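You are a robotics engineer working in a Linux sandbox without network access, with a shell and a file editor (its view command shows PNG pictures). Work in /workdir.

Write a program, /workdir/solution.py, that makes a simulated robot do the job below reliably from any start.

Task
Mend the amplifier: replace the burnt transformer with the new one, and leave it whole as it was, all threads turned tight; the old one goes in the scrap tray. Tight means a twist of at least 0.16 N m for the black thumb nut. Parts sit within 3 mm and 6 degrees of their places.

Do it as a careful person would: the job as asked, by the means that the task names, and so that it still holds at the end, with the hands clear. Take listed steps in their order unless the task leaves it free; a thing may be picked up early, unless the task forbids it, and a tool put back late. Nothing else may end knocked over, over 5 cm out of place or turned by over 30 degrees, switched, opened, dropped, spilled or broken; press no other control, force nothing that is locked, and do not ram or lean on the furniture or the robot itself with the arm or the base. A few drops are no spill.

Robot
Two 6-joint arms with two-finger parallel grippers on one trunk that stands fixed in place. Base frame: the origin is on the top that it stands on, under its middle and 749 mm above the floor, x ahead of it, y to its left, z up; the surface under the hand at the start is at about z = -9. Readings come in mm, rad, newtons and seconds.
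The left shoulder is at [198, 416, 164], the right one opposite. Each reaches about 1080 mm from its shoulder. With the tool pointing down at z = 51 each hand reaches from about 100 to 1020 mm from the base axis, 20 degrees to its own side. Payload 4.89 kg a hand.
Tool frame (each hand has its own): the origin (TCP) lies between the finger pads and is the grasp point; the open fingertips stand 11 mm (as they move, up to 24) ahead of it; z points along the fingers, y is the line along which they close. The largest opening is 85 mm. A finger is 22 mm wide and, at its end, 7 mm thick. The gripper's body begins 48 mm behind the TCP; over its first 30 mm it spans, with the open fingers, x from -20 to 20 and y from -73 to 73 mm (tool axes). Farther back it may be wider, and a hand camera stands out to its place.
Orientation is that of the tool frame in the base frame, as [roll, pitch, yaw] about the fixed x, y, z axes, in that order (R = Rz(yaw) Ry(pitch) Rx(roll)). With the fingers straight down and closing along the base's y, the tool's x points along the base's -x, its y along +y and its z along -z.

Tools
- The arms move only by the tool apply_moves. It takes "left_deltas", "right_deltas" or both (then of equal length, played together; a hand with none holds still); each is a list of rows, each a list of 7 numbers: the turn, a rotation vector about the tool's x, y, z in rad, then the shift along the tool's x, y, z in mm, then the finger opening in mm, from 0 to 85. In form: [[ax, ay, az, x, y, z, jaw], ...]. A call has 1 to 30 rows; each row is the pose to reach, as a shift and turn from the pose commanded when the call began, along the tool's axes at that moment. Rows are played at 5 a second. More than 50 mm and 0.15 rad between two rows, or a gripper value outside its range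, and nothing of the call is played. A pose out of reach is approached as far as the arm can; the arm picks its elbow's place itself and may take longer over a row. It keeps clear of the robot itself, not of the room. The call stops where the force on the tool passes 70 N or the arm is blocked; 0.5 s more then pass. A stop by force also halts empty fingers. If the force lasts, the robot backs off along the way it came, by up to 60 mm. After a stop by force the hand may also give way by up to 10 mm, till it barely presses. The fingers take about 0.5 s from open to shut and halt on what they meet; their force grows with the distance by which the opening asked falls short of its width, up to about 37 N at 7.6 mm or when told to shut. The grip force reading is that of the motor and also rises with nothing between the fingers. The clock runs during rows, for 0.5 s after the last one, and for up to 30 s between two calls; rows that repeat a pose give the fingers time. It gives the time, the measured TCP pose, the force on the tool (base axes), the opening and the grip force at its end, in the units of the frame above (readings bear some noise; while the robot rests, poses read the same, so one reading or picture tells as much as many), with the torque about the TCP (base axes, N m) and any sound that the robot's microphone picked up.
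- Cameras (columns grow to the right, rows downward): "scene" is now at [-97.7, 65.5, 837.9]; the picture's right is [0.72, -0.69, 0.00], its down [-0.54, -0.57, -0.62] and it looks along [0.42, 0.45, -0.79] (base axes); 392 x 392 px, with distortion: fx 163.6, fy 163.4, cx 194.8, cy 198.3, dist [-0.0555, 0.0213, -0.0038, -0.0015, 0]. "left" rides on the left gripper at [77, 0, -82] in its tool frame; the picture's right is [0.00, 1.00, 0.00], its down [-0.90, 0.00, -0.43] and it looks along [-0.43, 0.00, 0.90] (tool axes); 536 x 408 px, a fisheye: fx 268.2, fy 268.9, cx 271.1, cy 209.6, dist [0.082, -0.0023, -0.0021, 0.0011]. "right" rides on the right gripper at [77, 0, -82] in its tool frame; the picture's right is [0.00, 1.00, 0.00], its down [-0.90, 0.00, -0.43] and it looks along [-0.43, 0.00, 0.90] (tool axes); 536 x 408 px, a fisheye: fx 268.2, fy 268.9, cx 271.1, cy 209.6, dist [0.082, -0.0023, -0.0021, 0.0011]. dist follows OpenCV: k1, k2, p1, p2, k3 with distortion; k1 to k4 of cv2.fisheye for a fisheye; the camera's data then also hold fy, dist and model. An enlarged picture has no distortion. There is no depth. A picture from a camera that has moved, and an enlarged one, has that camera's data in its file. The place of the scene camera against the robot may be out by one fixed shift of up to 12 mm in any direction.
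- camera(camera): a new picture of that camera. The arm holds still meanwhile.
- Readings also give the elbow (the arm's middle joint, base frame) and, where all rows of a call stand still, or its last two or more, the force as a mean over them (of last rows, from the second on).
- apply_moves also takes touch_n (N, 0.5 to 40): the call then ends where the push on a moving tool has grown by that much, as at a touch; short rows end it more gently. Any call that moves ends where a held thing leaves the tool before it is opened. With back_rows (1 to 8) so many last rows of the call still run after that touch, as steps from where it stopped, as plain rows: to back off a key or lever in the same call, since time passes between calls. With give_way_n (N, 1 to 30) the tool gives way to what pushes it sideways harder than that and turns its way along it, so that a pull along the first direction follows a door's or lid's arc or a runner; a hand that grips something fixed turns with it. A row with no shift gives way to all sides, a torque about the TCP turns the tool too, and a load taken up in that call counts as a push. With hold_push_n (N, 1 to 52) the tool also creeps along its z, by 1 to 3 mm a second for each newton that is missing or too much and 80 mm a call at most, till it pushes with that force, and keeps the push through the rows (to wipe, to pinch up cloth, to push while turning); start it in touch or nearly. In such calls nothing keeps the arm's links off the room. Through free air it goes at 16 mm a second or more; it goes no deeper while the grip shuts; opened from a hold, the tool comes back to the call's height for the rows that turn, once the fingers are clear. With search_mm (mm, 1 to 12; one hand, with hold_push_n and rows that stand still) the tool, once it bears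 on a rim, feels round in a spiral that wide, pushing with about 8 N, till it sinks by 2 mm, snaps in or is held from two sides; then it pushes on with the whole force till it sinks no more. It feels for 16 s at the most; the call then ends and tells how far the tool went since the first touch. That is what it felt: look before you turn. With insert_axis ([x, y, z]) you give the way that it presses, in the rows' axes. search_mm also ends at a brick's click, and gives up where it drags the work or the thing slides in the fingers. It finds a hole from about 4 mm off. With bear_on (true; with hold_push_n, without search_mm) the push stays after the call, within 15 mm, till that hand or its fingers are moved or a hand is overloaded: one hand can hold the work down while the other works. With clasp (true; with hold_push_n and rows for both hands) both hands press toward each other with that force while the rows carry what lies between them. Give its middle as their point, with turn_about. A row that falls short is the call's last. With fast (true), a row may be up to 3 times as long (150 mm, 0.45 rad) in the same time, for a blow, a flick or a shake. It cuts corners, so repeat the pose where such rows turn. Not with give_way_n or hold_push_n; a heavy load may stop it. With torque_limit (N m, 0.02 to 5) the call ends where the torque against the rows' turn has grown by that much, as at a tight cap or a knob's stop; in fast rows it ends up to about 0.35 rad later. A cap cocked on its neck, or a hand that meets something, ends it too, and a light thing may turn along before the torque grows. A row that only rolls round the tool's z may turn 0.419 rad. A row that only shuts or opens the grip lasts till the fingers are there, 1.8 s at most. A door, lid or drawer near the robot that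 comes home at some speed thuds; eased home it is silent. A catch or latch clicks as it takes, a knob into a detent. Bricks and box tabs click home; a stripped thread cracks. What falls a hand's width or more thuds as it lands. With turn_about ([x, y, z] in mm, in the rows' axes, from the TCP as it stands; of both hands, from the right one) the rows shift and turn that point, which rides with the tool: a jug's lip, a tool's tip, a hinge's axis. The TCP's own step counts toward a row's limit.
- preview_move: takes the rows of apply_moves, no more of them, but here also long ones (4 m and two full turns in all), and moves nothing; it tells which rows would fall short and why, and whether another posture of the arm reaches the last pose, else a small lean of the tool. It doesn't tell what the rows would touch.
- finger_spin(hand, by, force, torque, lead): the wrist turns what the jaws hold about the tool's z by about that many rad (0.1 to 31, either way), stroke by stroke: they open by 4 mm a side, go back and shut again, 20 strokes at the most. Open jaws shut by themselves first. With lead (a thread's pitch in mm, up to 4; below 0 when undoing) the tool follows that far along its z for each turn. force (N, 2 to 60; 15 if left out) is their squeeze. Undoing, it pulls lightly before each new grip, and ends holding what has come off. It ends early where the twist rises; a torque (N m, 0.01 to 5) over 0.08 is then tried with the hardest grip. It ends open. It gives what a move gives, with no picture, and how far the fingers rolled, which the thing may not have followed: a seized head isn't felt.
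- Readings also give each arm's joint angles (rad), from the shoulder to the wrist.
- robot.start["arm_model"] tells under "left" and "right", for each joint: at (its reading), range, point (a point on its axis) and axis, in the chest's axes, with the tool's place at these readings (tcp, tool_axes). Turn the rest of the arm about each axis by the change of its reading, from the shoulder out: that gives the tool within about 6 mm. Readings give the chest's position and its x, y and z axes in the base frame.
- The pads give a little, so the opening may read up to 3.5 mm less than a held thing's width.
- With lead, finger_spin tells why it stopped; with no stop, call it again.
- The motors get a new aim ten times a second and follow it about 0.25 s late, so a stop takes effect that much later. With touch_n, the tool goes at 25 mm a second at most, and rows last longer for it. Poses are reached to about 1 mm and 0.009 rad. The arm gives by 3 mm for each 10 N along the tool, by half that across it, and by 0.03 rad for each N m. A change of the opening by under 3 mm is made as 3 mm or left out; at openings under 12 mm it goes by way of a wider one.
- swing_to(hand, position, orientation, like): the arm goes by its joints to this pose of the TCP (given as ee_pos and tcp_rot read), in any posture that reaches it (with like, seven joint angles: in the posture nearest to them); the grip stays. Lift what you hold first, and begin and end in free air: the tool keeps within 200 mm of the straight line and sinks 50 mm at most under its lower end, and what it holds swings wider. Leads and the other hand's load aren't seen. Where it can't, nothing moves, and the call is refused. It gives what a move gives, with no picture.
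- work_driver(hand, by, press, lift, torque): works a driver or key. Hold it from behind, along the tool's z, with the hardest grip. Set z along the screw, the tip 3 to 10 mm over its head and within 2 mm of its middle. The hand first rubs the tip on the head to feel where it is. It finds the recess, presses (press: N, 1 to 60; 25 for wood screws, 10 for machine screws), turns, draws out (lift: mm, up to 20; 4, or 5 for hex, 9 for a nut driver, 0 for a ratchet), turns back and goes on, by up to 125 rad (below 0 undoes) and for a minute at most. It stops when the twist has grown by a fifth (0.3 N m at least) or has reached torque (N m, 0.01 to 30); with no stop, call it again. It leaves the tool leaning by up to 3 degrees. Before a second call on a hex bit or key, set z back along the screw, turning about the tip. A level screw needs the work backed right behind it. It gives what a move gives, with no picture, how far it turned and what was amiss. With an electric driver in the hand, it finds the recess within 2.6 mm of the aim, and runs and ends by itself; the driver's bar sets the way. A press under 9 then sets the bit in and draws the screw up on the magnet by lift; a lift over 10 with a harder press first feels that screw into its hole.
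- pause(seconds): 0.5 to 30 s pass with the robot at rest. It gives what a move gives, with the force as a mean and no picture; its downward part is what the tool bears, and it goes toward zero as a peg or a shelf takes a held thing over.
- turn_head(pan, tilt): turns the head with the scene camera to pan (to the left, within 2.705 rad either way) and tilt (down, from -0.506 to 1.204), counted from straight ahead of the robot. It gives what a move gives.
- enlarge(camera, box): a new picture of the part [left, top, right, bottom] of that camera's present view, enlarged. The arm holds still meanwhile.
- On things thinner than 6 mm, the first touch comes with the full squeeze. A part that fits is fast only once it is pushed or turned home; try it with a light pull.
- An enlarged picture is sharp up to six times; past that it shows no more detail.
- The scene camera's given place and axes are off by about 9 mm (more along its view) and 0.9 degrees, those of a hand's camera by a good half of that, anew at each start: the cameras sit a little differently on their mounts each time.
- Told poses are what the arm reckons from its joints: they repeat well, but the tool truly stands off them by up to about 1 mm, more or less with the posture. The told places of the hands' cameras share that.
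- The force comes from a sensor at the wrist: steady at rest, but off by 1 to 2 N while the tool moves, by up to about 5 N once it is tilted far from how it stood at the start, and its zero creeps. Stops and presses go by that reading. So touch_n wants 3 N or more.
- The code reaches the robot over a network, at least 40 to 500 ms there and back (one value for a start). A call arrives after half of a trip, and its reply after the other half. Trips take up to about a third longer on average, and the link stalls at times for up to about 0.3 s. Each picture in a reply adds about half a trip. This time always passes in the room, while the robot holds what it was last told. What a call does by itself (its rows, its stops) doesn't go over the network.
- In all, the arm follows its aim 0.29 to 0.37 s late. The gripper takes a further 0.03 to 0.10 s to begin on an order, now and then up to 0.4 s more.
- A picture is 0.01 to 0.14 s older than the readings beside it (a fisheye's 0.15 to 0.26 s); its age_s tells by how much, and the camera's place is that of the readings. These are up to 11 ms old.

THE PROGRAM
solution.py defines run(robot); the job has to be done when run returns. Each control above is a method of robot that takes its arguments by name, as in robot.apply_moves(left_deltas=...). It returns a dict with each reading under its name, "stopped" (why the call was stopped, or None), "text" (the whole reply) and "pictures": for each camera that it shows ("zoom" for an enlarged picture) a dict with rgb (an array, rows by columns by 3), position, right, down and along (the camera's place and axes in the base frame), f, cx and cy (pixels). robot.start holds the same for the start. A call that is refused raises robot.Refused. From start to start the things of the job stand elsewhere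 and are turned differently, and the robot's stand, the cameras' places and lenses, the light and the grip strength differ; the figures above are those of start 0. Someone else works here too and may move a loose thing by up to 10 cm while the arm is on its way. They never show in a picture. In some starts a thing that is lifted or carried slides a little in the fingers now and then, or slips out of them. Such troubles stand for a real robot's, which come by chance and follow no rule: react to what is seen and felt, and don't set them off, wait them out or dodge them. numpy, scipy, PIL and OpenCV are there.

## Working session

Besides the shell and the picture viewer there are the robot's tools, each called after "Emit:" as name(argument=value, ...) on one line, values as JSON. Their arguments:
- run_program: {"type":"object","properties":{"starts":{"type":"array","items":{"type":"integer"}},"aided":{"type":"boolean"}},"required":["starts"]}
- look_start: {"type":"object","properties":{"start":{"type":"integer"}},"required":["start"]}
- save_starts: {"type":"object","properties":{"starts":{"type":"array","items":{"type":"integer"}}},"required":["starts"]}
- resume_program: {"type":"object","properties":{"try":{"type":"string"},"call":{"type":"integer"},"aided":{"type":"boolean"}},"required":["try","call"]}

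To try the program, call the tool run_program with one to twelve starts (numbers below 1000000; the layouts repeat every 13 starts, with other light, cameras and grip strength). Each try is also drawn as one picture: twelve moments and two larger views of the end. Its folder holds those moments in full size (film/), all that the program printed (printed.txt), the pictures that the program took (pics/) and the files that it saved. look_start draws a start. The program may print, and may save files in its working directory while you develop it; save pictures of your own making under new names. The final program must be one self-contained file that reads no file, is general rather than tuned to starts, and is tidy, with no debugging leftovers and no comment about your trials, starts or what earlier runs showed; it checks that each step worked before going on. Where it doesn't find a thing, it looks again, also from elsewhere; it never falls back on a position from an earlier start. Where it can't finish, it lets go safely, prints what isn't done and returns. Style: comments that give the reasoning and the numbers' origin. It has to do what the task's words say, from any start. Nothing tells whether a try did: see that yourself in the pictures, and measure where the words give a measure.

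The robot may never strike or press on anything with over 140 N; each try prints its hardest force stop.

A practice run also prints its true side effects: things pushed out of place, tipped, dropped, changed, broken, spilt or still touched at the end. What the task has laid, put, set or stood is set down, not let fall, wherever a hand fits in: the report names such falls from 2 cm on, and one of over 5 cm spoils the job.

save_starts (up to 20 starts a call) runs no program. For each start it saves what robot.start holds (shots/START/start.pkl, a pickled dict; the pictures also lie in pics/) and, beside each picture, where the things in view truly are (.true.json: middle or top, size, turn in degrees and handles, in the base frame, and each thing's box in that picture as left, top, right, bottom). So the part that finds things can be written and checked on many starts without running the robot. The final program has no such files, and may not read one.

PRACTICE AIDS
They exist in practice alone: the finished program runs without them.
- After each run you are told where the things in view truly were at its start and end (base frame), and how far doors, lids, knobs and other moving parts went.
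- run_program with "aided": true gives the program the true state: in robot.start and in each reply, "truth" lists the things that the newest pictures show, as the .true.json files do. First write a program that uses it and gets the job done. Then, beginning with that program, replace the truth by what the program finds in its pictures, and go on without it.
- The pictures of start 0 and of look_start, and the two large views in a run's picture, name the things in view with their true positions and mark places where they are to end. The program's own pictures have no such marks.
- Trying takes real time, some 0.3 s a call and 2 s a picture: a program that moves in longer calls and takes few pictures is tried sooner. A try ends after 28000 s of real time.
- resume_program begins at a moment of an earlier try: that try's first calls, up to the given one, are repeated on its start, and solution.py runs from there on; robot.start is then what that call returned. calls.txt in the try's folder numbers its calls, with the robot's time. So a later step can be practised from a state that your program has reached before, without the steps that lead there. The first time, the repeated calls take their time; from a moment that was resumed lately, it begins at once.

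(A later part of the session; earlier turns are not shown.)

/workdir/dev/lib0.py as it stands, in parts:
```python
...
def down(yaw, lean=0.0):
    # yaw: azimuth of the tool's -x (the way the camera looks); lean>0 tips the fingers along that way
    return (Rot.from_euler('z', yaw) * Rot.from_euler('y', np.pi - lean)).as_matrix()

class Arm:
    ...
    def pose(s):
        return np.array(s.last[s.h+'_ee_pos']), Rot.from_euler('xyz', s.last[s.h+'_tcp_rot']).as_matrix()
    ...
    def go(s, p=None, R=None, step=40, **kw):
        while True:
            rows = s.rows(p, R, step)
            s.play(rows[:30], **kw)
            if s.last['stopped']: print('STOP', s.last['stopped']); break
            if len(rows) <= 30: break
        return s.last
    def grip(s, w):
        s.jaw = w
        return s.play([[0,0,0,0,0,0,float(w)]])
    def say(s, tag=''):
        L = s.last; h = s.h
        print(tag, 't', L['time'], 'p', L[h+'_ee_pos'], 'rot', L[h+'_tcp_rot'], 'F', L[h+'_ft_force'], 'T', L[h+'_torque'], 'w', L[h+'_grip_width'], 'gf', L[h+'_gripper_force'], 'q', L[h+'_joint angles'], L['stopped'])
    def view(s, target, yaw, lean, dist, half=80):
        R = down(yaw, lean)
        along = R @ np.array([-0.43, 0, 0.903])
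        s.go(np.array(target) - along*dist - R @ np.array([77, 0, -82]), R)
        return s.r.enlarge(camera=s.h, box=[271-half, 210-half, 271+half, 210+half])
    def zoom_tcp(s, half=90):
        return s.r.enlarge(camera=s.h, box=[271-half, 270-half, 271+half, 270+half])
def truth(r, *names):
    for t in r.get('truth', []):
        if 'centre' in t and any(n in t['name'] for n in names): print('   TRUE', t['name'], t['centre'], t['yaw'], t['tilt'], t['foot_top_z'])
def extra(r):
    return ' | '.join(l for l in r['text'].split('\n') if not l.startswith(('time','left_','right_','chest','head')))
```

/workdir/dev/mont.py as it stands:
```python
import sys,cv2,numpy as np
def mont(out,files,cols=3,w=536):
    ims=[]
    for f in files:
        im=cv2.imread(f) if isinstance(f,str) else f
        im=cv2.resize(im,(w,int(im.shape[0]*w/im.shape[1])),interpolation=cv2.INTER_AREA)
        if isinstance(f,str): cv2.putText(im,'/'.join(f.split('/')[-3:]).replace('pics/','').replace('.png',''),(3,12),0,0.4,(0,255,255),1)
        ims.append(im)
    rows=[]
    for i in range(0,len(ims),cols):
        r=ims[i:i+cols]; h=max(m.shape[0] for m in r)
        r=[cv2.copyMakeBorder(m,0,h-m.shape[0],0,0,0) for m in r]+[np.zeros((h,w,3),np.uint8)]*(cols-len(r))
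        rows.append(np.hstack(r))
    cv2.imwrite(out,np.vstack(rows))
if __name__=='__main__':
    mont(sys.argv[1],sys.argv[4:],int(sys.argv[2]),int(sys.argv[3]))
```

```bash
cd /workdir; cat > dev/e6.py <<'E'
def run(robot):
    L = Arm(robot, 'left'); Rr = Arm(robot, 'right')
    Rr.go([450, -330, 360]); Rr.say()
    L.go([380, 480, 300]); L.say()
    def prev(A, poses):
        p0, R0 = A.pose()
        rows = [[*map(float, Rot.from_matrix(R0.T @ R).as_rotvec()), *map(float, R0.T @ (np.array(p)-p0)), 85.] for p, R in poses]
        return robot.preview_move(**{A.h+'_deltas': rows})
    r = prev(L, [([222, 455, 130], down(0)), ([222, 455, 20], down(0))]); print({k:v for k,v in r.items()})
    r = prev(Rr, [([222, 455, 130], down(0)), ([222, 455, 20], down(0))]); print({k:v for k,v in r.items()})
    r = prev(L, [([422, 455, 130], down(0)), ([422, 455, 20], down(0))]); print({k:v for k,v in r.items()})
    for rad in (150, 165, 180, 200, 220, 240, 260):
        for yaw, lean in ((0,0),(90,0),(-90,0),(170,0),(0,-15),(0,-30),(0,-45),(170,15),(170,30),(170,45)):
            R = down(np.radians(yaw), np.radians(lean)); p = np.array([60+rad, 420, 20.])
            t=time.time()
            r = prev(L, [([400, 420, 200], R), (p+[80,0,60], R), (p, R)])
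            print(rad, yaw, lean, r['text'].replace('\n',' | '))
E
cat dev/lib0.py dev/e6.py > solution.py
```

```text
(no output)
```

Emit:
run_program(starts=[8], aided=true)

```text
start 8: the program ran to its end; ended at 18 s after 75 calls; force stops 0; side effects: none; picture: runs/008_start8/film.png
truly, at the start (base frame, mm): amplifier chassis middle [195.0, 685.0, 22.0], turned -34.0 degrees; new transformer middle [225.0, 444.0, 9.0], turned -74.0 degrees; clamp disc middle [153.0, 723.0, 38.0], turned -34.0 degrees; black thumb nut middle [153.0, 723.0, 51.0], turned 157.0 degrees; burnt transformer middle [163.0, 717.0, 19.0], turned -34.0 degrees; scrap tray top [279.0, 284.0, -1.0], turned 96.0 degrees; scrap tray middle [279.0, 284.0, 7.0], turned -84.0 degrees; amplifier leaflet middle [568.0, 523.0, 125.0], turned -86.0 degrees
truly, at the end (base frame, mm): amplifier chassis middle [195.0, 685.0, 22.0], turned -34.0 degrees; new transformer middle [225.0, 444.0, 9.0], turned -74.0 degrees; clamp disc middle [153.0, 723.0, 38.0], turned -34.0 degrees; black thumb nut middle [153.0, 723.0, 51.0], turned 157.0 degrees; burnt transformer middle [163.0, 717.0, 19.0], turned -34.0 degrees; scrap tray top [279.0, 284.0, -1.0], turned 96.0 degrees; amplifier leaflet middle [568.0, 523.0, 125.0], turned -86.0 degrees; scrap tray middle [279.0, 284.0, 7.0], turned -84.0 degrees; lantern deck middle [384.0, -500.0, 11.0], turned -76.0 degrees; dimmer switch middle [261.0, -388.0, 21.0], turned -81.0 degrees; blue battery middle [260.0, -463.0, 12.0], turned -85.0 degrees; blue battery middle [259.0, -533.0, 12.0], turned 81.0 degrees
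does with the tool turned by [-0.192, 0.192, 0.0] rad about the base axes)
220 90 0 left hand would fall short: row 3 (row 3: the arm would meet the robot's body; short by 28.0 mm and 0.0 rad; no clear posture reaches the last pose from here; it does with the tool turned by [-0.192, 0.192, 0.0] rad about the base axes)
220 -90 0 left hand would fall short: row 3 (row 3: the arm would meet the robot's body; short by 28.0 mm and 0.0 rad; no clear posture reaches the last pose from here; it does with the tool turned by [0.0, 0.262, 0.0] rad about the base axes)
220 170 0 left hand would fall short: row 3 (row 3: the arm would meet the robot's body; short by 28.0 mm and 0.0 rad; no clear posture reaches the last pose from here; it does with the tool turned by [0.262, -0.052, 0.0] rad about the base axes)
220 0 -15 every row is in reach
220 0 -30 every row is in reach
220 0 -45 every row is in reach
220 170 15 every row is in reach
220 170 30 every row is in reach
220 170 45 every row is in reach
240 0 0 left hand would fall short: row 3 (row 3: the arm would meet the robot's body; short by 13.0 mm and 0.0 rad; no clear posture reaches the last pose from here; it does with the tool turned by [-0.262, 0.0, 0.0] rad about the base axes)
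240 90 0 left hand would fall short: row 3 (row 3: the arm would meet the robot's body; short by 13.0 mm and 0.0 rad; no clear posture reaches the last pose from here; it does with the tool turned by [-0.262, 0.0, 0.0] rad about the base axes)
240 -90 0 left hand would fall short: row 3 (row 3: the arm would meet the robot's body; short by 13.0 mm and 0.0 rad; no clear posture reaches the last pose from here; it does with the tool turned by [0.0, 0.262, 0.0] rad about the base axes)
240 170 0 left hand would fall short: row 3 (row 3: the arm would meet the robot's body; short by 13.0 mm and 0.0 rad; no clear posture reaches the last pose from here; it does with the tool turned by [0.157, -0.209, 0.0] rad about the base axes)
240 0 -15 every row is in reach
240 0 -30 every row is in reach
240 0 -45 every row is in reach
240 170 15 every row is in reach
240 170 30 every row is in reach
240 170 45 every row is in reach
260 0 0 every row is in reach
260 90 0 every row is in reach
260 -90 0 every row is in reach
260 170 0 every row is in reach
260 0 -15 every row is in reach
260 0 -30 every row is in reach
260 0 -45 every row is in reach
260 170 15 every row is in reach
260 170 30 every row is in reach
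260 170 45 every row is in reach
```

```bash
cd /workdir; head -5 runs/007_start8/printed.txt; tail -n +6 runs/007_start8/printed.txt | cut -c1-330; tail -2 runs/007_start8/calls.txt
```

```text
head: cannot open 'runs/007_start8/printed.txt' for reading: No such file or directory
tail: cannot open 'runs/007_start8/printed.txt' for reading: No such file or directory
tail: cannot open 'runs/007_start8/calls.txt' for reading: No such file or directory
```

```bash
cd /workdir; head -5 runs/008_start8/printed.txt; tail -n +6 runs/008_start8/printed.txt | head -40 | sed 's/left hand would fall short: //; s/rad about the base axes//; s/reaches the last pose from here//' | cut -c1-250
```

```text
 t 2.7 p [449.4, -330.5, 359.4] rot [3.138, 0.002, -3.142] F [-0.4, 0.1, -0.1] T [-0.03, -0.06, -0.02] w 85.2 gf 0.1 q [-0.119, -0.274, 0.0, 1.772, 1.499, 1.567, -0.117] None
 t 5.2 p [379.8, 480.0, 300.1] rot [3.138, 0.002, -3.138] F [-0.3, 0.5, 0.2] T [-0.07, -0.05, -0.01] w 85.2 gf 0.0 q [-0.607, -0.48, 0.0, 2.049, 1.573, 1.574, -0.604] None
{'stopped': None, 'text': "left hand would fall short: row 1, 2 (row 1: the arm would meet the robot's body; short by 54.0 mm and 0.0 rad; no clear posture reaches the last pose from here; it does with the tool turned by [0.192, 0.192, 0.0] rad about the base axes)", 'left hand would fall short': "row 1, 2 (row 1: the arm would meet the robot's body; short by 54.0 mm and 0.0 rad; no clear posture reaches the last pose from here; it does with the tool turned by [0.192, 0.192, 0.0] rad about the base axes)", 'truth': [{'name': 'amplifier chassis', 'centre': [195.0, 685.0, 22.0], 'size': [244.0, 180.0, 54.0], 'yaw': -34.0, 'tilt': 0, 'foot_top_z': [-5.0, 49.0]}, {'name': 'new transformer', 'centre': [225.0, 444.0, 9.0], 'size': [82.0, 59.0, 29.0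], 'yaw': -74.0, 'tilt': 0, 'foot_top_z': [-5.0, 23.0]}, {'name': 'clamp disc', 'centre': [153.0, 723.0, 38.0], 'size': [45.0, 44.0, 9.0], 'yaw': -34.0, 'tilt': 0, 'foot_top_z': [33.0, 42.0]}, {'name': 'black thumb nut', 'centre': [153.0, 723.0, 51.0], 'size': [26.0, 26.0, 14.0], 'yaw': 157.0, 'tilt': 0, 'foot_top_z': [44.0, 58.0]}, {'name': 'burnt transformer', 'centre': [163.0, 717.0, 19.0], 'size': [82.0, 59.0, 29.0], 'yaw': -34.0, 'tilt': 0, 'foot_top_z': [5.0, 33.0]}, {'name': 'scrap tray', 'top': [279.0, 284.0, -1.0], 'size': [148.0, 129.0], 'yaw': 96.0}, {'name': 'amplifier leaflet', 'centre': [568.0, 523.0, 125.0], 'size': [414.0, 190.0, 261.0], 'yaw': -86.0, 'tilt': 0, 'foot_top_z': [-5.0, 256.0]}, {'name': 'scrap tray', 'centre': [279.0, 284.0, 7.0], 'size': [159.0, 140.0, 25.0], 'yaw': -84.0, 'tilt': 0, 'foot_top_z': [-5.0, 19.0]}, {'name': 'lantern deck', 'centre': [384.0, -500.0, 11.0], 'size': [115.0, 115.0, 34.0], 'yaw': -76.0, 'tilt': 0, 'foot_top_z': [-5.0, 28.0]}, {'name': 'dimmer switch', 'centre': [261.0, -388.0, 21.0], 'size': [31.0, 16.0, 53.0], 'yaw': -81.0, 'tilt': 0, 'foot_top_z': [-5.0, 47.0]}, {'name': 'blue battery', 'centre': [260.0, -463.0, 12.0], 'size': [22.0, 50.0, 34.0], 'yaw': -85.0, 'tilt': 0, 'foot_top_z': [-5.0, 29.0]}], 'pictures': {}}
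{'stopped': None, 'text': 'right hand would fall short: row 1, 2 (row 1: the arm would meet the other arm; short by 178.0 mm and 0.0 rad; no clear posture reaches the last pose from here; it does with the tool turned by [0.367, 0.367, 0.0] rad about the base axes)', 'right hand would fall short': 'row 1, 2 (row 1: the arm would meet the other arm; short by 178.0 mm and 0.0 rad; no clear posture reaches the last pose from here; it does with the tool turned by [0.367, 0.367, 0.0] rad about the base axes)', 'truth': [{'name': 'amplifier chassis', 'centre': [195.0, 685.0, 22.0], 'size': [244.0, 180.0, 54.0], 'yaw': -34.0, 'tilt': 0, 'foot_top_z': [-5.0, 49.0]}, {'name': 'new transformer', 'centre': [225.0, 444.0, 9.0], 'size': [82.0, 59.0, 29.0], 'yaw': -74.0, 'tilt': 0, 'foot_top_z': [-5.0, 23.0]}, {'name': 'clamp disc', 'centre': [153.0, 723.0, 38.0], 'size': [45.0, 44.0, 9.0], 'yaw': -34.0, 'tilt': 0, 'foot_top_z': [33.0, 42.0]}, {'name': 'black thumb nut', 'centre': [153.0, 723.0, 51.0], 'size': [26.0, 26.0, 14.0], 'yaw': 157.0, 'tilt': 0, 'foot_top_z': [44.0, 58.0]}, {'name': 'burnt transformer', 'centre': [163.0, 717.0, 19.0], 'size': [82.0, 59.0, 29.0], 'yaw': -34.0, 'tilt': 0, 'foot_top_z': [5.0, 33.0]}, {'name': 'scrap tray', 'top': [279.0, 284.0, -1.0], 'size': [148.0, 129.0], 'yaw': 96.0}, {'name': 'amplifier leaflet', 'centre': [568.0, 523.0, 125.0], 'size': [414.0, 190.0, 261.0], 'yaw': -86.0, 'tilt': 0, 'foot_top_z': [-5.0, 256.0]}, {'name': 'scrap tray', 'centre': [279.0, 284.0, 7.0], 'size': [159.0, 140.0, 25.0], 'yaw': -84.0, 'tilt': 0, 'foot_top_z': [-5.0, 19.0]}, {'name': 'lantern deck', 'centre': [384.0, -500.0, 11.0], 'size': [115.0, 115.0, 34.0], 'yaw': -76.0, 'tilt': 0, 'foot_top_z': [-5.0, 28.0]}, {'name': 'dimmer switch', 'centre': [261.0, -388.0, 21.0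], 'size': [31.0, 16.0, 53.0], 'yaw': -81.0, 'tilt': 0, 'foot_top_z': [-5.0, 47.0]}, {'name': 'blue battery', 'centre': [260.0, -463.0, 12.0], 'size': [22.0, 50.0, 34.0], 'yaw': -85.0, 'tilt': 0, 'foot_top_z': [-5.0, 29.0]}], 'pictures': {}}
{'stopped': None, 'text': 'every row is in reach', 'every row is in reach': '', 'truth': [{'name': 'amplifier chassis', 'centre': [195.0, 685.0, 22.0], 'size': [244.0, 180.0, 54.0], 'yaw': -34.0, 'tilt': 0, 'foot_top_z': [-5.0, 49.0]}, {'name': 'new transformer', 'centre': [225.0, 444.0, 9.0], 'size': [82.0, 59.0, 29.0], 'yaw': -74.0, 'tilt': 0, 'foot_top_z': [-5.0, 23.0]}, {'name': 'clamp disc', 'centre': [153.0, 723.0, 38.0], 'size': [45.0, 44.0, 9.0], 'yaw': -34.0, 'tilt': 0, 'foot_top_z': [33.0, 42.0]}, {'name': 'black thumb nut', 'centre': [153.0, 723.0, 51.0], 'size': [26.0, 26.0, 14.0], 'yaw': 157.0, 'tilt': 0, 'foot_top_z': [44.0, 58.0]}, {'name': 'burnt transformer', 'centre': [163.0, 717.0, 19.0], 'size': [82.0, 59.0, 29.0], 'yaw': -34.0, 'tilt': 0, 'foot_top_z': [5.0, 33.0]}, {'name': 'scrap tray', 'top': [279.0, 284.0, -1.0], 'size': [148.0, 129.0], 'yaw': 96.0}, {'name': 'amplifier leaflet', 'centre': [568.0, 523.0, 125.0], 'size': [414.0, 190.0, 261.0], 'yaw': -86.0, 'tilt': 0, 'foot_top_z': [-5.0, 256.0]}, {'name': 'scrap tray', 'centre': [279.0, 284.0, 7.0], 'size': [159.0, 140.0, 25.0], 'yaw': -84.0, 'tilt': 0, 'foot_top_z': [-5.0, 19.0]}, {'name': 'lantern deck', 'centre': [384.0, -500.0, 11.0], 'size': [115.0, 115.0, 34.0], 'yaw': -76.0, 'tilt': 0, 'foot_top_z': [-5.0, 28.0]}, {'name': 'dimmer switch', 'centre': [261.0, -388.0, 21.0], 'size': [31.0, 16.0, 53.0], 'yaw': -81.0, 'tilt': 0, 'foot_top_z': [-5.0, 47.0]}, {'name': 'blue battery', 'centre': [260.0, -463.0, 12.0], 'size': [22.0, 50.0, 34.0], 'yaw': -85.0, 'tilt':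 0, 'foot_top_z': [-5.0, 29.0]}], 'pictures': {}}
150 0 0 row 3 (row 3: the arm would meet the robot's body; short by 75.0 mm and 0.0 rad; no clear posture ; it does with the tool turned by [-0.367, 0.367, 0.0] )
150 90 0 row 3 (row 3: the arm would meet the robot's body; short by 75.0 mm and 0.0 rad; no clear posture )
150 -90 0 row 3 (row 3: the arm would meet the robot's body; short by 75.0 mm and 0.0 rad; no clear posture )
150 170 0 row 3 (row 3: the arm would meet the robot's body; short by 75.0 mm and 0.0 rad; no clear posture ; it does with the tool turned by [0.209, 0.157, 0.0] )
150 0 -15 row 3 (row 3: the arm would meet the robot's body; short by 22.0 mm and 0.0 rad; no clear posture ; it does with the tool turned by [-0.175, 0.192, 0.052] )
150 0 -30 every row is in reach
150 0 -45 every row is in reach
150 170 15 row 3 (row 3: the arm would meet the robot's body; short by 25.0 mm and 0.0 rad; no clear posture ; it does with the tool turned by [0.244, -0.052, -0.07] )
150 170 30 every row is in reach
150 170 45 every row is in reach
165 0 0 row 3 (row 3: the arm would meet the robot's body; short by 65.0 mm and 0.0 rad; no clear posture ; it does with the tool turned by [-0.367, 0.367, 0.0] )
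165 90 0 row 3 (row 3: the arm would meet the robot's body; short by 65.0 mm and 0.0 rad; no clear posture ; it does with the tool turned by [-0.367, 0.367, 0.0] )
165 -90 0 row 3 (row 3: the arm would meet the robot's body; short by 65.0 mm and 0.0 rad; no clear posture ; it does with the tool turned by [0.0, 0.524, 0.0] )
165 170 0 row 3 (row 3: the arm would meet the robot's body; short by 65.0 mm and 0.0 rad; no clear posture ; it does with the tool turned by [0.209, 0.157, 0.0] )
165 0 -15 row 3 (row 3: the arm would meet the robot's body; short by 11.0 mm and 0.0 rad; no clear posture ; it does with the tool turned by [-0.244, 0.0, 0.07] )
165 0 -30 every row is in reach
165 0 -45 every row is in reach
165 170 15 row 3 (row 3: the arm would meet the robot's body; short by 13.0 mm and 0.0 rad; no clear posture ; it does with the tool turned by [0.14, -0.209, -0.052] )
165 170 30 every row is in reach
165 170 45 every row is in reach
180 0 0 row 3 (row 3: the arm would meet the robot's body; short by 56.0 mm and 0.0 rad; no clear posture ; it does with the tool turned by [0.0, 0.262, 0.0] )
180 90 0 row 3 (row 3: the arm would meet the robot's body; short by 56.0 mm and 0.0 rad; no clear posture ; it does with the tool turned by [0.0, 0.262, 0.0] )
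180 -90 0 row 3 (row 3: the arm would meet the robot's body; short by 56.0 mm and 0.0 rad; no clear posture ; it does with the tool turned by [0.0, 0.262, 0.0] )
180 170 0 row 3 (row 3: the arm would meet the robot's body; short by 56.0 mm and 0.0 rad; no clear posture ; it does with the tool turned by [0.262, -0.052, 0.0] )
180 0 -15 every row is in reach
180 0 -30 every row is in reach
180 0 -45 every row is in reach
180 170 15 every row is in reach
180 170 30 every row is in reach
180 170 45 every row is in reach
200 0 0 row 3 (row 3: the arm would meet the robot's body; short by 42.0 mm and 0.0 rad; another posture of the arm reaches the last pose)
200 90 0 row 3 (row 3: the arm would meet the robot's body; short by 42.0 mm and 0.0 rad; another posture of the arm reaches the last pose)
200 -90 0 row 3 (row 3: the arm would meet the robot's body; short by 42.0 mm and 0.0 rad; another posture of the arm reaches the last pose)
200 170 0 row 3 (row 3: the arm would meet the robot's body; short by 42.0 mm and 0.0 rad; another posture of the arm reaches the last pose)
200 0 -15 every row is in reach
200 0 -30 every row is in reach
200 0 -45 every row is in reach
200 170 15 every row is in reach
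200 170 30 every row is in reach
200 170 45 every row is in reach
```

```bash
cd /workdir; sed -n 50,56p runs/005_start7/calls.txt; cat > dev/e5.py <<'E'
def run(robot):
    L = Arm(robot, 'left')
    Rr = Arm(robot, 'right')
    Rr.go([450, -330, 360])
    for k in range(3):
        L.grip(50); L.say('old held')
        r = L.go([536, 486, 110], step=8); L.say(); print(extra(r)); truth(L.zoom_tcp(), 'burnt')
        if r['left_grip_width'] > 55: break
        L.grip(85); L.go([536, 486, 34], step=5, touch_n=5)
    L.go([400, 350, 110], down(np.radians(-66)))
    L.go([246, 80, 110]); L.say(); robot.camera(camera='left')
    L.go([246, 80, 55]); L.say()
    r = L.go([246, 80, 20], step=2, touch_n=6); L.say('old down');  truth(L.zoom_tcp(), 'burnt')
    L.grip(80)
    L.go([246, 80, 130]); L.say()
    L.jaw = 85
    a = np.radians(-46); c = np.array([383, 280]) - 12*np.array([np.cos(a), np.sin(a)])
    L.go([400, 350, 150], down(np.radians(30)))
    L.view([516, 490, 30], np.radians(73), -0.44, 200)
    L.view([516, 490, 30], np.radians(73), 0.2, 220)
    L.go([*c, 130], down(np.radians(134))); L.say(); L.zoom_tcp()
    L.go([*c, 50]); L.go([*c, 24], step=3, touch_n=5); L.say(); L.zoom_tcp()
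    L.grip(50); L.say('new held'); truth(L.zoom_tcp(), 'new')
    L.go([*c, 130]); L.say()
    L.go([536, 486, 130], down(np.radians(-19))); truth(robot.enlarge(camera='left', box=[151,100,391,340]), 'new')
    L.go([536, 486, 90]); L.say(); truth(robot.enlarge(camera='left', box=[151,100,391,340]), 'new')
    r = L.go([536, 486, 28], step=2, touch_n=8); L.say(); truth(robot.enlarge(camera='left', box=[151,100,391,340]), 'new', 'chassis')
E
cat dev/lib0.py dev/e5.py > solution.py
```

```text
50 174.1 s enlarge
51 175.3 s apply_moves
52 177.9 s apply_moves
53 178.1 s enlarge
54 179.9 s apply_moves
55 180.1 s enlarge
56 181.6 s apply_moves
```

Emit:
resume_program(try="005_start7", call=53, aided=true)

```text
start 7: the program ran to its end; ended at 229 s after 31 calls; force stops 0; side effects: wa new is still touched; picture: runs/009_start7/film.png
truly, at the start (base frame, mm): amplifier chassis middle [484.0, 511.0, 25.0], turned 163.0 degrees; new transformer middle [383.0, 280.0, 12.0], turned -46.0 degrees; clamp disc middle [536.0, 486.0, 42.0], turned 163.0 degrees; black thumb nut middle [536.0, 486.0, 55.0], turned 24.0 degrees; burnt transformer middle [525.0, 489.0, 23.0], turned 163.0 degrees; scrap tray top [246.0, 80.0, 2.0], turned 24.0 degrees; scrap tray middle [246.0, 80.0, 10.0], turned -156.0 degrees; amplifier leaflet middle [641.0, 166.0, 123.0], turned -137.0 degrees
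truly, at the end (base frame, mm): amplifier chassis middle [484.0, 511.0, 25.0], turned 163.0 degrees; new transformer middle [524.0, 489.0, 23.0], turned 162.0 degrees; clamp disc middle [330.0, 369.0, 2.0], turned -180.0 degrees; black thumb nut middle [470.0, 329.0, 5.0], turned -57.0 degrees; burnt transformer middle [241.0, 91.0, 16.0], turned 114.0 degrees; scrap tray top [246.0, 80.0, 2.0], turned 24.0 degrees; amplifier leaflet middle [641.0, 166.0, 123.0], turned -137.0 degrees
 -0.01, 0.02] w 60.0 gf 40.5 q [0.717, 0.007, 0.0, 2.405, 2.412, 1.571, -0.435] None
STOP stopped in row 16 (left hand): the force on the tool changed by as much as was asked; the commanded pose now lies on the row's line, as far along as the tool got
old down t 195.2 p [246.4, 79.9, 29.0] rot [-3.141, 0.0, 1.991] F [-0.6, 0.1, -2.3] T [-0.02, -0.09, 0.01] w 60.0 gf 40.4 q [0.716, 0.077, 0.0, 2.435, 2.512, 1.571, -0.435] stopped in row 16 (left hand): the force on the tool changed by as much as was asked; the commanded pose now lies on the row's line, as far along as the tool got
   TRUE burnt transformer [241.0, 91.0, 16.0] 114.0 0 [2.0, 31.0]
 t 198.0 p [246.3, 80.5, 130.4] rot [-3.141, 0.002, 1.991] F [0.2, -0.1, 0.7] T [0.04, 0.02, 0.0] w 80.8 gf 0.1 q [0.716, -0.159, 0.0, 2.299, 2.142, 1.571, -0.435] None
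 t 208.1 p [373.8, 289.4, 129.2] rot [-3.141, -0.002, -0.803] F [0.2, 0.9, 0.1] T [-0.09, 0.0, 0.0] w 85.2 gf 0.0 q [-0.012, -0.3, 0.0, 2.403, 2.103, 1.571, 2.327] None
 t 212.1 p [374.8, 288.9, 23.5] rot [3.14, 0.0, -0.806] F [0.0, -0.3, 0.4] T [0.04, -0.01, 0.03] w 85.2 gf 0.1 q [-0.01, -0.019, 0.0, 2.56, 2.539, 1.569, 2.325] None
new held t 213.7 p [374.7, 288.9, 23.7] rot [3.14, 0.0, -0.806] F [-0.9, 0.5, 1.7] T [-0.1, 0.08, 0.0] w 60.0 gf 40.6 q [-0.01, -0.019, 0.0, 2.56, 2.539, 1.569, 2.327] None
   TRUE new transformer [383.0, 280.0, 12.0] -46.0 0 [-2.0, 27.0]
 t 215.4 p [373.5, 288.9, 129.7] rot [3.141, -0.003, -0.807] F [0.2, 0.7, -3.6] T [-0.06, 0.04, 0.01] w 60.0 gf 40.4 q [-0.01, -0.302, 0.0, 2.403, 2.103, 1.567, 2.325] None
   TRUE new transformer [525.0, 489.0, 119.0] 162.0 0 [104.0, 134.0]
 t 221.6 p [535.7, 485.2, 90.1] rot [3.14, 0.003, 2.813] F [0.3, 0.3, -2.7] T [-0.04, 0.03, 0.0] w 60.0 gf 40.0 q [-0.421, 0.143, 0.0, 2.129, 2.278, 1.569, -0.749] None
   TRUE new transformer [524.0, 489.0, 79.0] 162.0 0 [64.0, 94.0]
STOP stopped in row 30 (left hand): the force on the tool changed by as much as was asked; the commanded pose now lies on the row's line, as far along as the tool got
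 t 229.0 p [535.7, 486.1, 34.0] rot [-3.141, 0.007, 2.817] F [0.1, 1.0, -2.5] T [-0.1, 0.0, 0.01] w 60.0 gf 40.7 q [-0.422, 0.255, 0.0, 2.185, 2.445, 1.567, -0.747] stopped in row 30 (left hand): the force on the tool changed by as much as was asked; the commanded pose now lies on the row's line, as far along as the tool got
   TRUE amplifier chassis [484.0, 511.0, 25.0] 163.0 0 [-2.0, 53.0]
   TRUE new transformer [524.0, 489.0, 23.0] 162.0 0 [8.0, 37.0]
```

```bash
cd /workdir; cut -c1-250 runs/009_start7/printed.txt | head -9; python3 dev/mont.py /tmp/a.png 4 450 $(ls runs/009_start7/pics/*.png | tail -12); tail -1 runs/009_start7/calls.txt
cat > dev/e7.py <<'E'
def run(robot):
    L = Arm(robot, 'left')
    L.grip(80); L.go([536, 486, 120]); L.zoom_tcp()
    L.jaw = 62
    L.go([330, 369.5, 120], down(0)); L.go([330, 369.5, 30]); L.go([330, 369.5, 20.5], step=2, touch_n=4); L.say()
    L.grip(35); L.say('disc held')
    L.go([330, 369.5, 110]); L.go([536, 486, 110]); L.go([536, 486, 85]); truth(L.zoom_tcp(), 'disc')
    L.go([536, 486, 55], step=1, touch_n=4); L.say('disc on'); truth(L.zoom_tcp(), 'disc')
    L.grip(60); L.go([536, 486, 110]); L.jaw = 42
    L.go([470, 329.3, 110]); L.go([470, 329.3, 35]); L.go([470, 329.3, 23.5], step=2, touch_n=4); L.say()
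    L.grip(18); L.say('nut held')
    L.go([470, 329.3, 110]); L.go([536, 486, 110]); L.go([536, 486, 88]); truth(L.zoom_tcp(), 'nut')
    L.go([536, 486, 70], step=.6, touch_n=4); L.say('nut on'); truth(L.zoom_tcp(), 'nut')
    r = L.last = robot.finger_spin(hand='left', by=6.28, lead=1.0, force=15, torque=0.25); L.say(); print(extra(r)); truth(L.zoom_tcp(), 'nut')
    r = L.last = robot.finger_spin(hand='left', by=31, lead=1.0, force=15, torque=0.25); L.say(); print(extra(r)); truth(L.zoom_tcp(), 'nut', 'chassis', 'new', 'disc')
E
cat dev/lib0.py dev/e7.py > solution.py
```

```text
STOP stopped in row 9 (right hand): the arm was blocked; the commanded pose is now the measured one
old held t 182.2 p [536.3, 486.3, 35.0] rot [3.14, -0.002, 2.847] F [-0.5, 0.6, 1.4] T [-0.2, -0.02, 0.0] w 60.0 gf 40.7 q [-0.419, 0.257, 0.0, 2.178, 2.435, 1.574, -0.716] None
 t 185.0 p [536.4, 485.5, 110.3] rot [3.138, -0.002, 2.847] F [0.3, 0.4, -4.0] T [-0.07, 0.0, -0.02] w 60.0 gf 39.9 q [-0.417, 0.112, 0.0, 2.1, 2.211, 1.574, -0.714] None
left joints allow a turn about the tool's z of: [2.269, -3.665] | stops so far: 1
   TRUE burnt transformer [525.0, 488.0, 98.0] 163.0 0 [83.0, 112.0]
 t 189.9 p [245.9, 80.1, 109.9] rot [-3.141, 0.0, 1.991] F [0.5, 0.8, -3.0] T [-0.11, 0.05, 0.0] w 60.0 gf 40.6 q [0.717, -0.12, 0.0, 2.332, 2.211, 1.571, -0.435] None
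 t 191.3 p [246.6, 79.4, 55.0] rot [-3.141, 0.002, 1.991] F [0.0, 0.1, -2.5] T [-0.01, -0.01, 0.02] w 60.0 gf 40.5 q [0.717, 0.007, 0.0, 2.405, 2.412, 1.571, -0.435] None
STOP stopped in row 16 (left hand): the force on the tool changed by as much as was asked; the commanded pose now lies on the row's line, as far along as the tool got
old down t 195.2 p [246.4, 79.9, 29.0] rot [-3.141, 0.0, 1.991] F [-0.6, 0.1, -2.3] T [-0.02, -0.09, 0.01] w 60.0 gf 40.4 q [0.716, 0.077, 0.0, 2.435, 2.512, 1.571, -0.435] stopped in row 16 (left hand): the force on the tool changed by as much as wa
84 229.2 s enlarge
```

View /tmp/a.png

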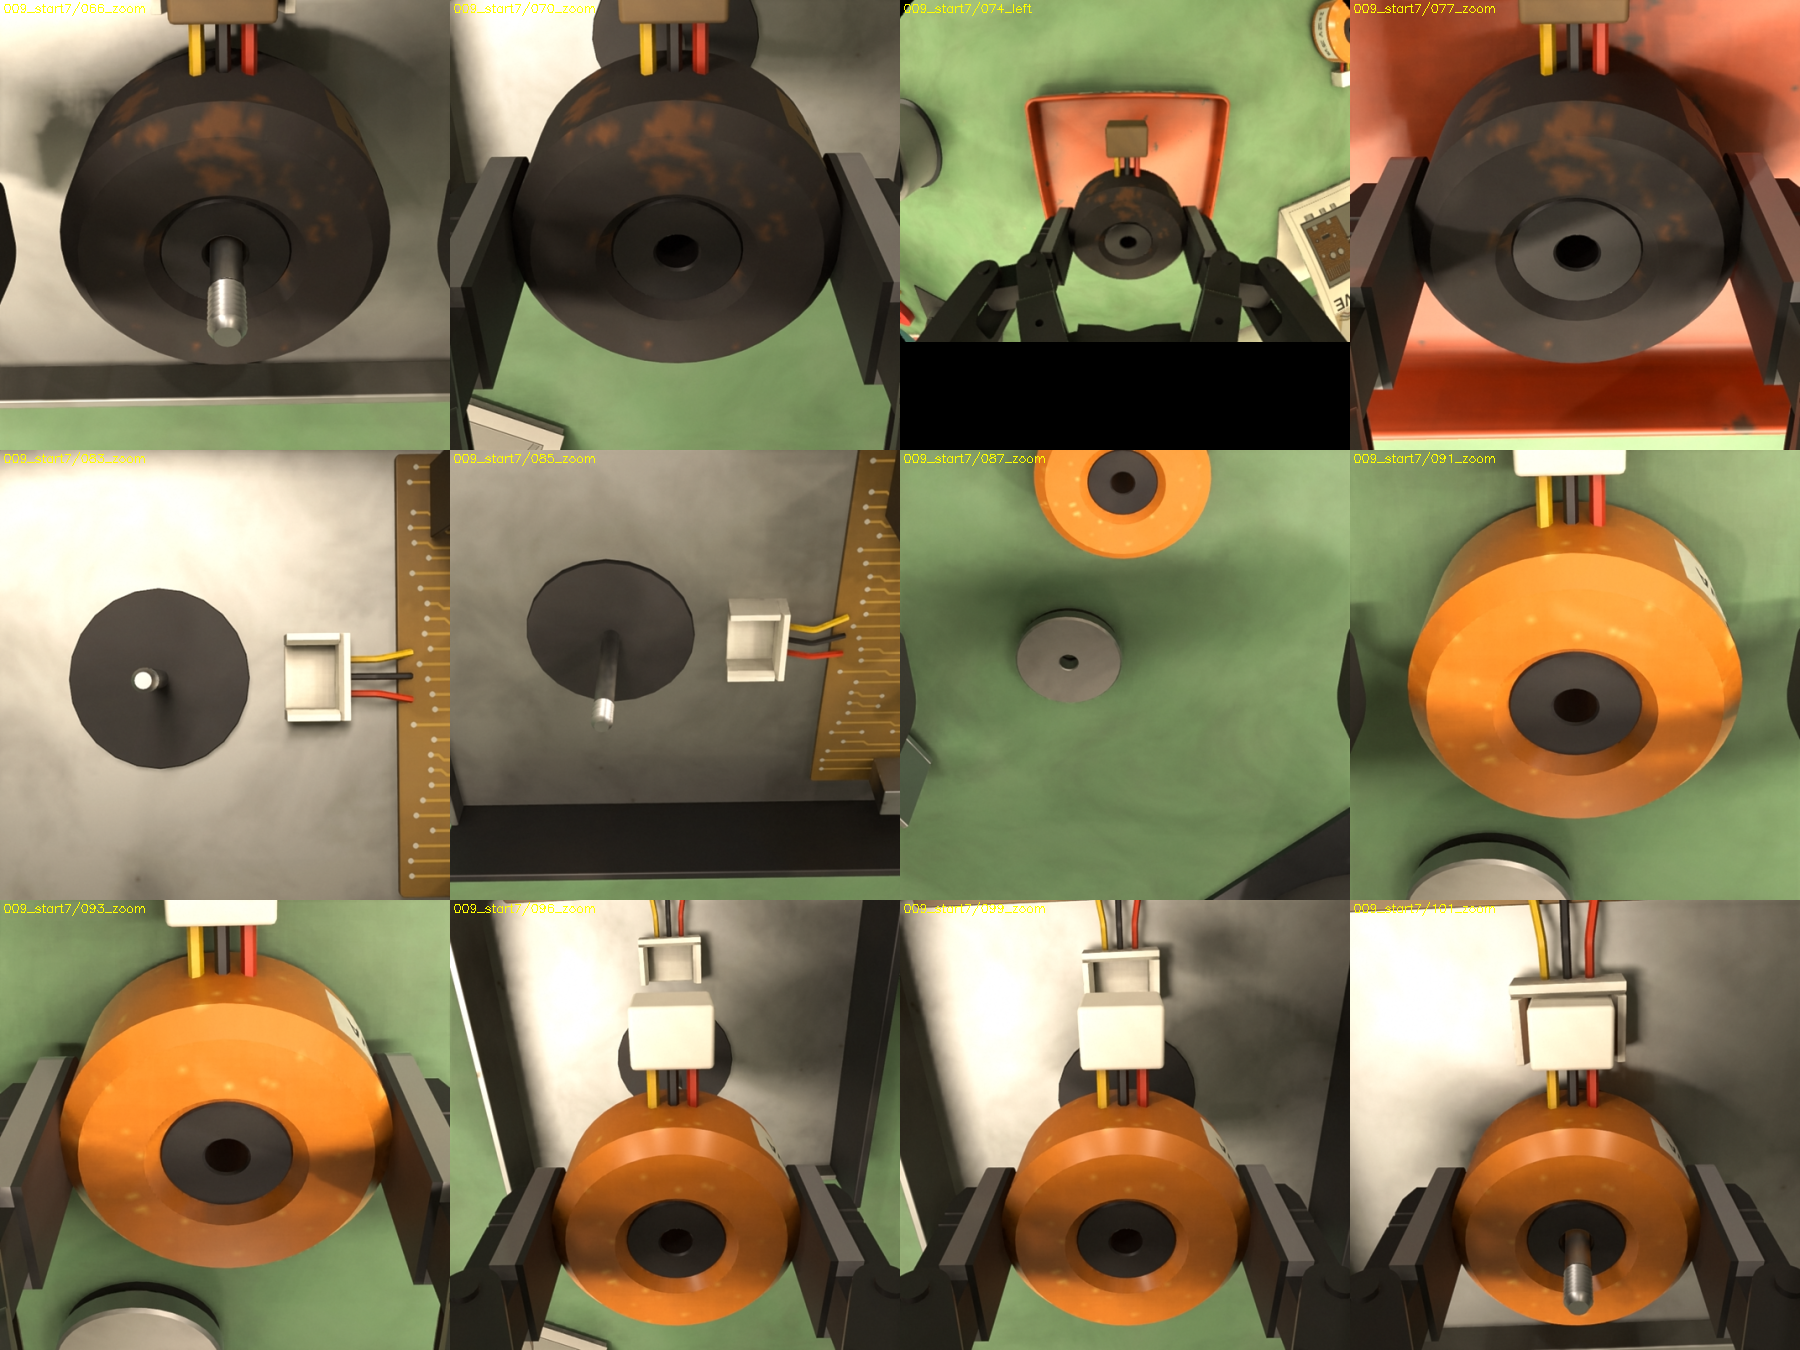

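Emit:
resume_program(try="009_start7", call=84, aided=true)

```text
start 7: the program ran to its end; ended at 353 s after 29 calls; force stops 0; side effects: none; picture: runs/010_start7/film.png
truly, at the start (base frame, mm): amplifier chassis middle [484.0, 511.0, 25.0], turned 163.0 degrees; new transformer middle [383.0, 280.0, 12.0], turned -46.0 degrees; clamp disc middle [536.0, 486.0, 42.0], turned 163.0 degrees; black thumb nut middle [536.0, 486.0, 55.0], turned 24.0 degrees; burnt transformer middle [525.0, 489.0, 23.0], turned 163.0 degrees; scrap tray top [246.0, 80.0, 2.0], turned 24.0 degrees; scrap tray middle [246.0, 80.0, 10.0], turned -156.0 degrees; amplifier leaflet middle [641.0, 166.0, 123.0], turned -137.0 degrees
truly, at the end (base frame, mm): amplifier chassis middle [484.0, 511.0, 25.0], turned 163.0 degrees; new transformer middle [525.0, 489.0, 26.0], turned 163.0 degrees; clamp disc middle [537.0, 486.0, 44.0], turned 176.0 degrees; black thumb nut middle [536.0, 485.0, 56.0], turned -76.0 degrees; burnt transformer middle [241.0, 91.0, 16.0], turned 114.0 degrees; scrap tray top [246.0, 80.0, 2.0], turned 24.0 degrees; amplifier leaflet middle [641.0, 166.0, 123.0], turned -137.0 degrees
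78, -0.319] None
   TRUE clamp disc [536.0, 484.0, 67.0] 180.0 1 [62.0, 72.0]
STOP stopped in row 14 (left hand): the force on the tool changed by as much as was asked; the commanded pose now lies on the row's line, as far along as the tool got
disc on t 245.7 p [536.1, 485.6, 74.3] rot [3.137, -0.005, 3.136] F [-0.5, 0.5, -0.2] T [-0.07, -0.08, -0.01] w 44.4 gf 35.4 q [-0.415, 0.176, 0.0, 2.14, 2.313, 1.578, -0.421] stopped in row 14 (left hand): the force on the tool changed by as much as was asked; the commanded pose now lies on the row's line, as far along as the tool got
   TRUE clamp disc [537.0, 485.0, 56.0] 180.0 1 [51.0, 61.0]
 t 253.1 p [469.5, 329.4, 23.9] rot [3.138, 0.0, 3.136] F [0.0, 0.1, 0.7] T [-0.01, 0.0, 0.01] w 41.7 gf 0.1 q [-0.106, 0.161, 0.0, 2.356, 2.515, 1.574, -0.11] None
nut held t 254.8 p [469.5, 329.4, 24.0] rot [3.138, 0.0, 3.136] F [0.0, 0.1, 1.0] T [-0.01, -0.02, 0.02] w 26.9 gf 41.9 q [-0.106, 0.159, 0.0, 2.356, 2.515, 1.574, -0.11] None
   TRUE black thumb nut [537.0, 485.0, 69.0] -57.0 1 [62.0, 77.0]
STOP stopped in row 16 (left hand): the force on the tool changed by as much as was asked; the commanded pose now lies on the row's line, as far along as the tool got
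nut on t 263.3 p [535.8, 485.8, 80.4] rot [3.137, -0.004, 3.138] F [0.4, 0.2, 0.6] T [0.0, 0.03, 0.01] w 26.4 gf 42.5 q [-0.417, 0.164, 0.0, 2.136, 2.299, 1.576, -0.422] stopped in row 16 (left hand): the force on the tool changed by as much as was asked; the commanded pose now lies on the row's line, as far along as the tool got
   TRUE black thumb nut [536.0, 485.0, 61.0] -55.0 1 [54.0, 69.0]
 t 293.7 p [536.8, 485.2, 78.9] rot [3.136, -0.007, 0.499] F [-0.5, 0.2, 0.7] T [0.0, -0.09, 0.02] w 39.6 gf 0.1 q [-0.421, 0.164, 0.0, 2.142, 2.313, 1.566, -3.065] None
stops so far: 1 | fingers rolled: 6.283 | strokes: 5
   TRUE black thumb nut [536.0, 485.0, 58.0] -85.0 0 [51.0, 66.0]
 t 352.7 p [536.3, 486.3, 77.4] rot [3.138, 0.005, 1.696] F [-0.3, 0.4, 0.0] T [-0.04, -0.07, 0.01] w 40.5 gf 0.0 q [-0.424, 0.168, 0.0, 2.142, 2.311, 1.566, -1.869] the twist at the wrist rose to the torque asked for
stops so far: 1 | fingers rolled: 11.397 | strokes: 6 | stopped: the twist at the wrist rose to the torque asked for
   TRUE amplifier chassis [484.0, 511.0, 25.0] 163.0 0 [-2.0, 53.0]
   TRUE new transformer [525.0, 489.0, 26.0] 163.0 5 [8.0, 44.0]
   TRUE clamp disc [537.0, 486.0, 44.0] 176.0 5 [37.0, 51.0]
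   TRUE black thumb nut [536.0, 485.0, 56.0] -76.0 0 [49.0, 64.0]
```

```bash
cd /workdir; cut -c1-250 runs/010_start7/printed.txt | head -4; python3 dev/mont.py /tmp/a.png 4 450 $(ls runs/010_start7/pics/*.png | tail -8) $(ls runs/010_start7/film/* | tail -4); tail -29 runs/010_start7/calls.txt | tr '\n' ';'
```

```text
 t 236.4 p [330.1, 368.7, 21.1] rot [3.136, -0.005, 3.136] F [-0.2, 0.5, 1.1] T [-0.06, -0.05, 0.0] w 62.4 gf 0.0 q [-0.316, -0.215, 0.0, 2.723, 2.503, 1.578, -0.321] None
disc held t 237.6 p [330.1, 368.7, 21.2] rot [3.135, -0.005, 3.136] F [-0.4, -0.2, 1.3] T [0.03, -0.06, 0.0] w 44.4 gf 35.6 q [-0.314, -0.215, 0.0, 2.721, 2.503, 1.578, -0.319] None
   TRUE clamp disc [536.0, 484.0, 67.0] 180.0 1 [62.0, 72.0]
STOP stopped in row 14 (left hand): the force on the tool changed by as much as was asked; the commanded pose now lies on the row's line, as far along as the tool got
85 229.7 s apply_moves;86 230.9 s apply_moves;87 231.1 s enlarge;88 233.3 s apply_moves;89 234.7 s apply_moves;90 236.4 s apply_moves;91 237.6 s apply_moves;92 239.0 s apply_moves;93 241.0 s apply_moves;94 242.0 s apply_moves;95 242.1 s enlarge;96 245.7 s apply_moves;97 245.9 s enlarge;98 247.2 s apply_moves;99 248.1 s apply_moves;100 249.9 s apply_moves;101 251.1 s apply_moves;102 253.1 s apply_moves;103 254.8 s apply_moves;104 256.2 s apply_moves;105 258.1 s apply_moves;106 259.1 s apply_moves;107 259.3 s enlarge;108 263.3 s apply_moves;109 263.5 s enlarge;110 293.7 s finger_spin;111 293.9 s enlarge;112 352.7 s finger_spin;113 352.9 s enlarge;
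```

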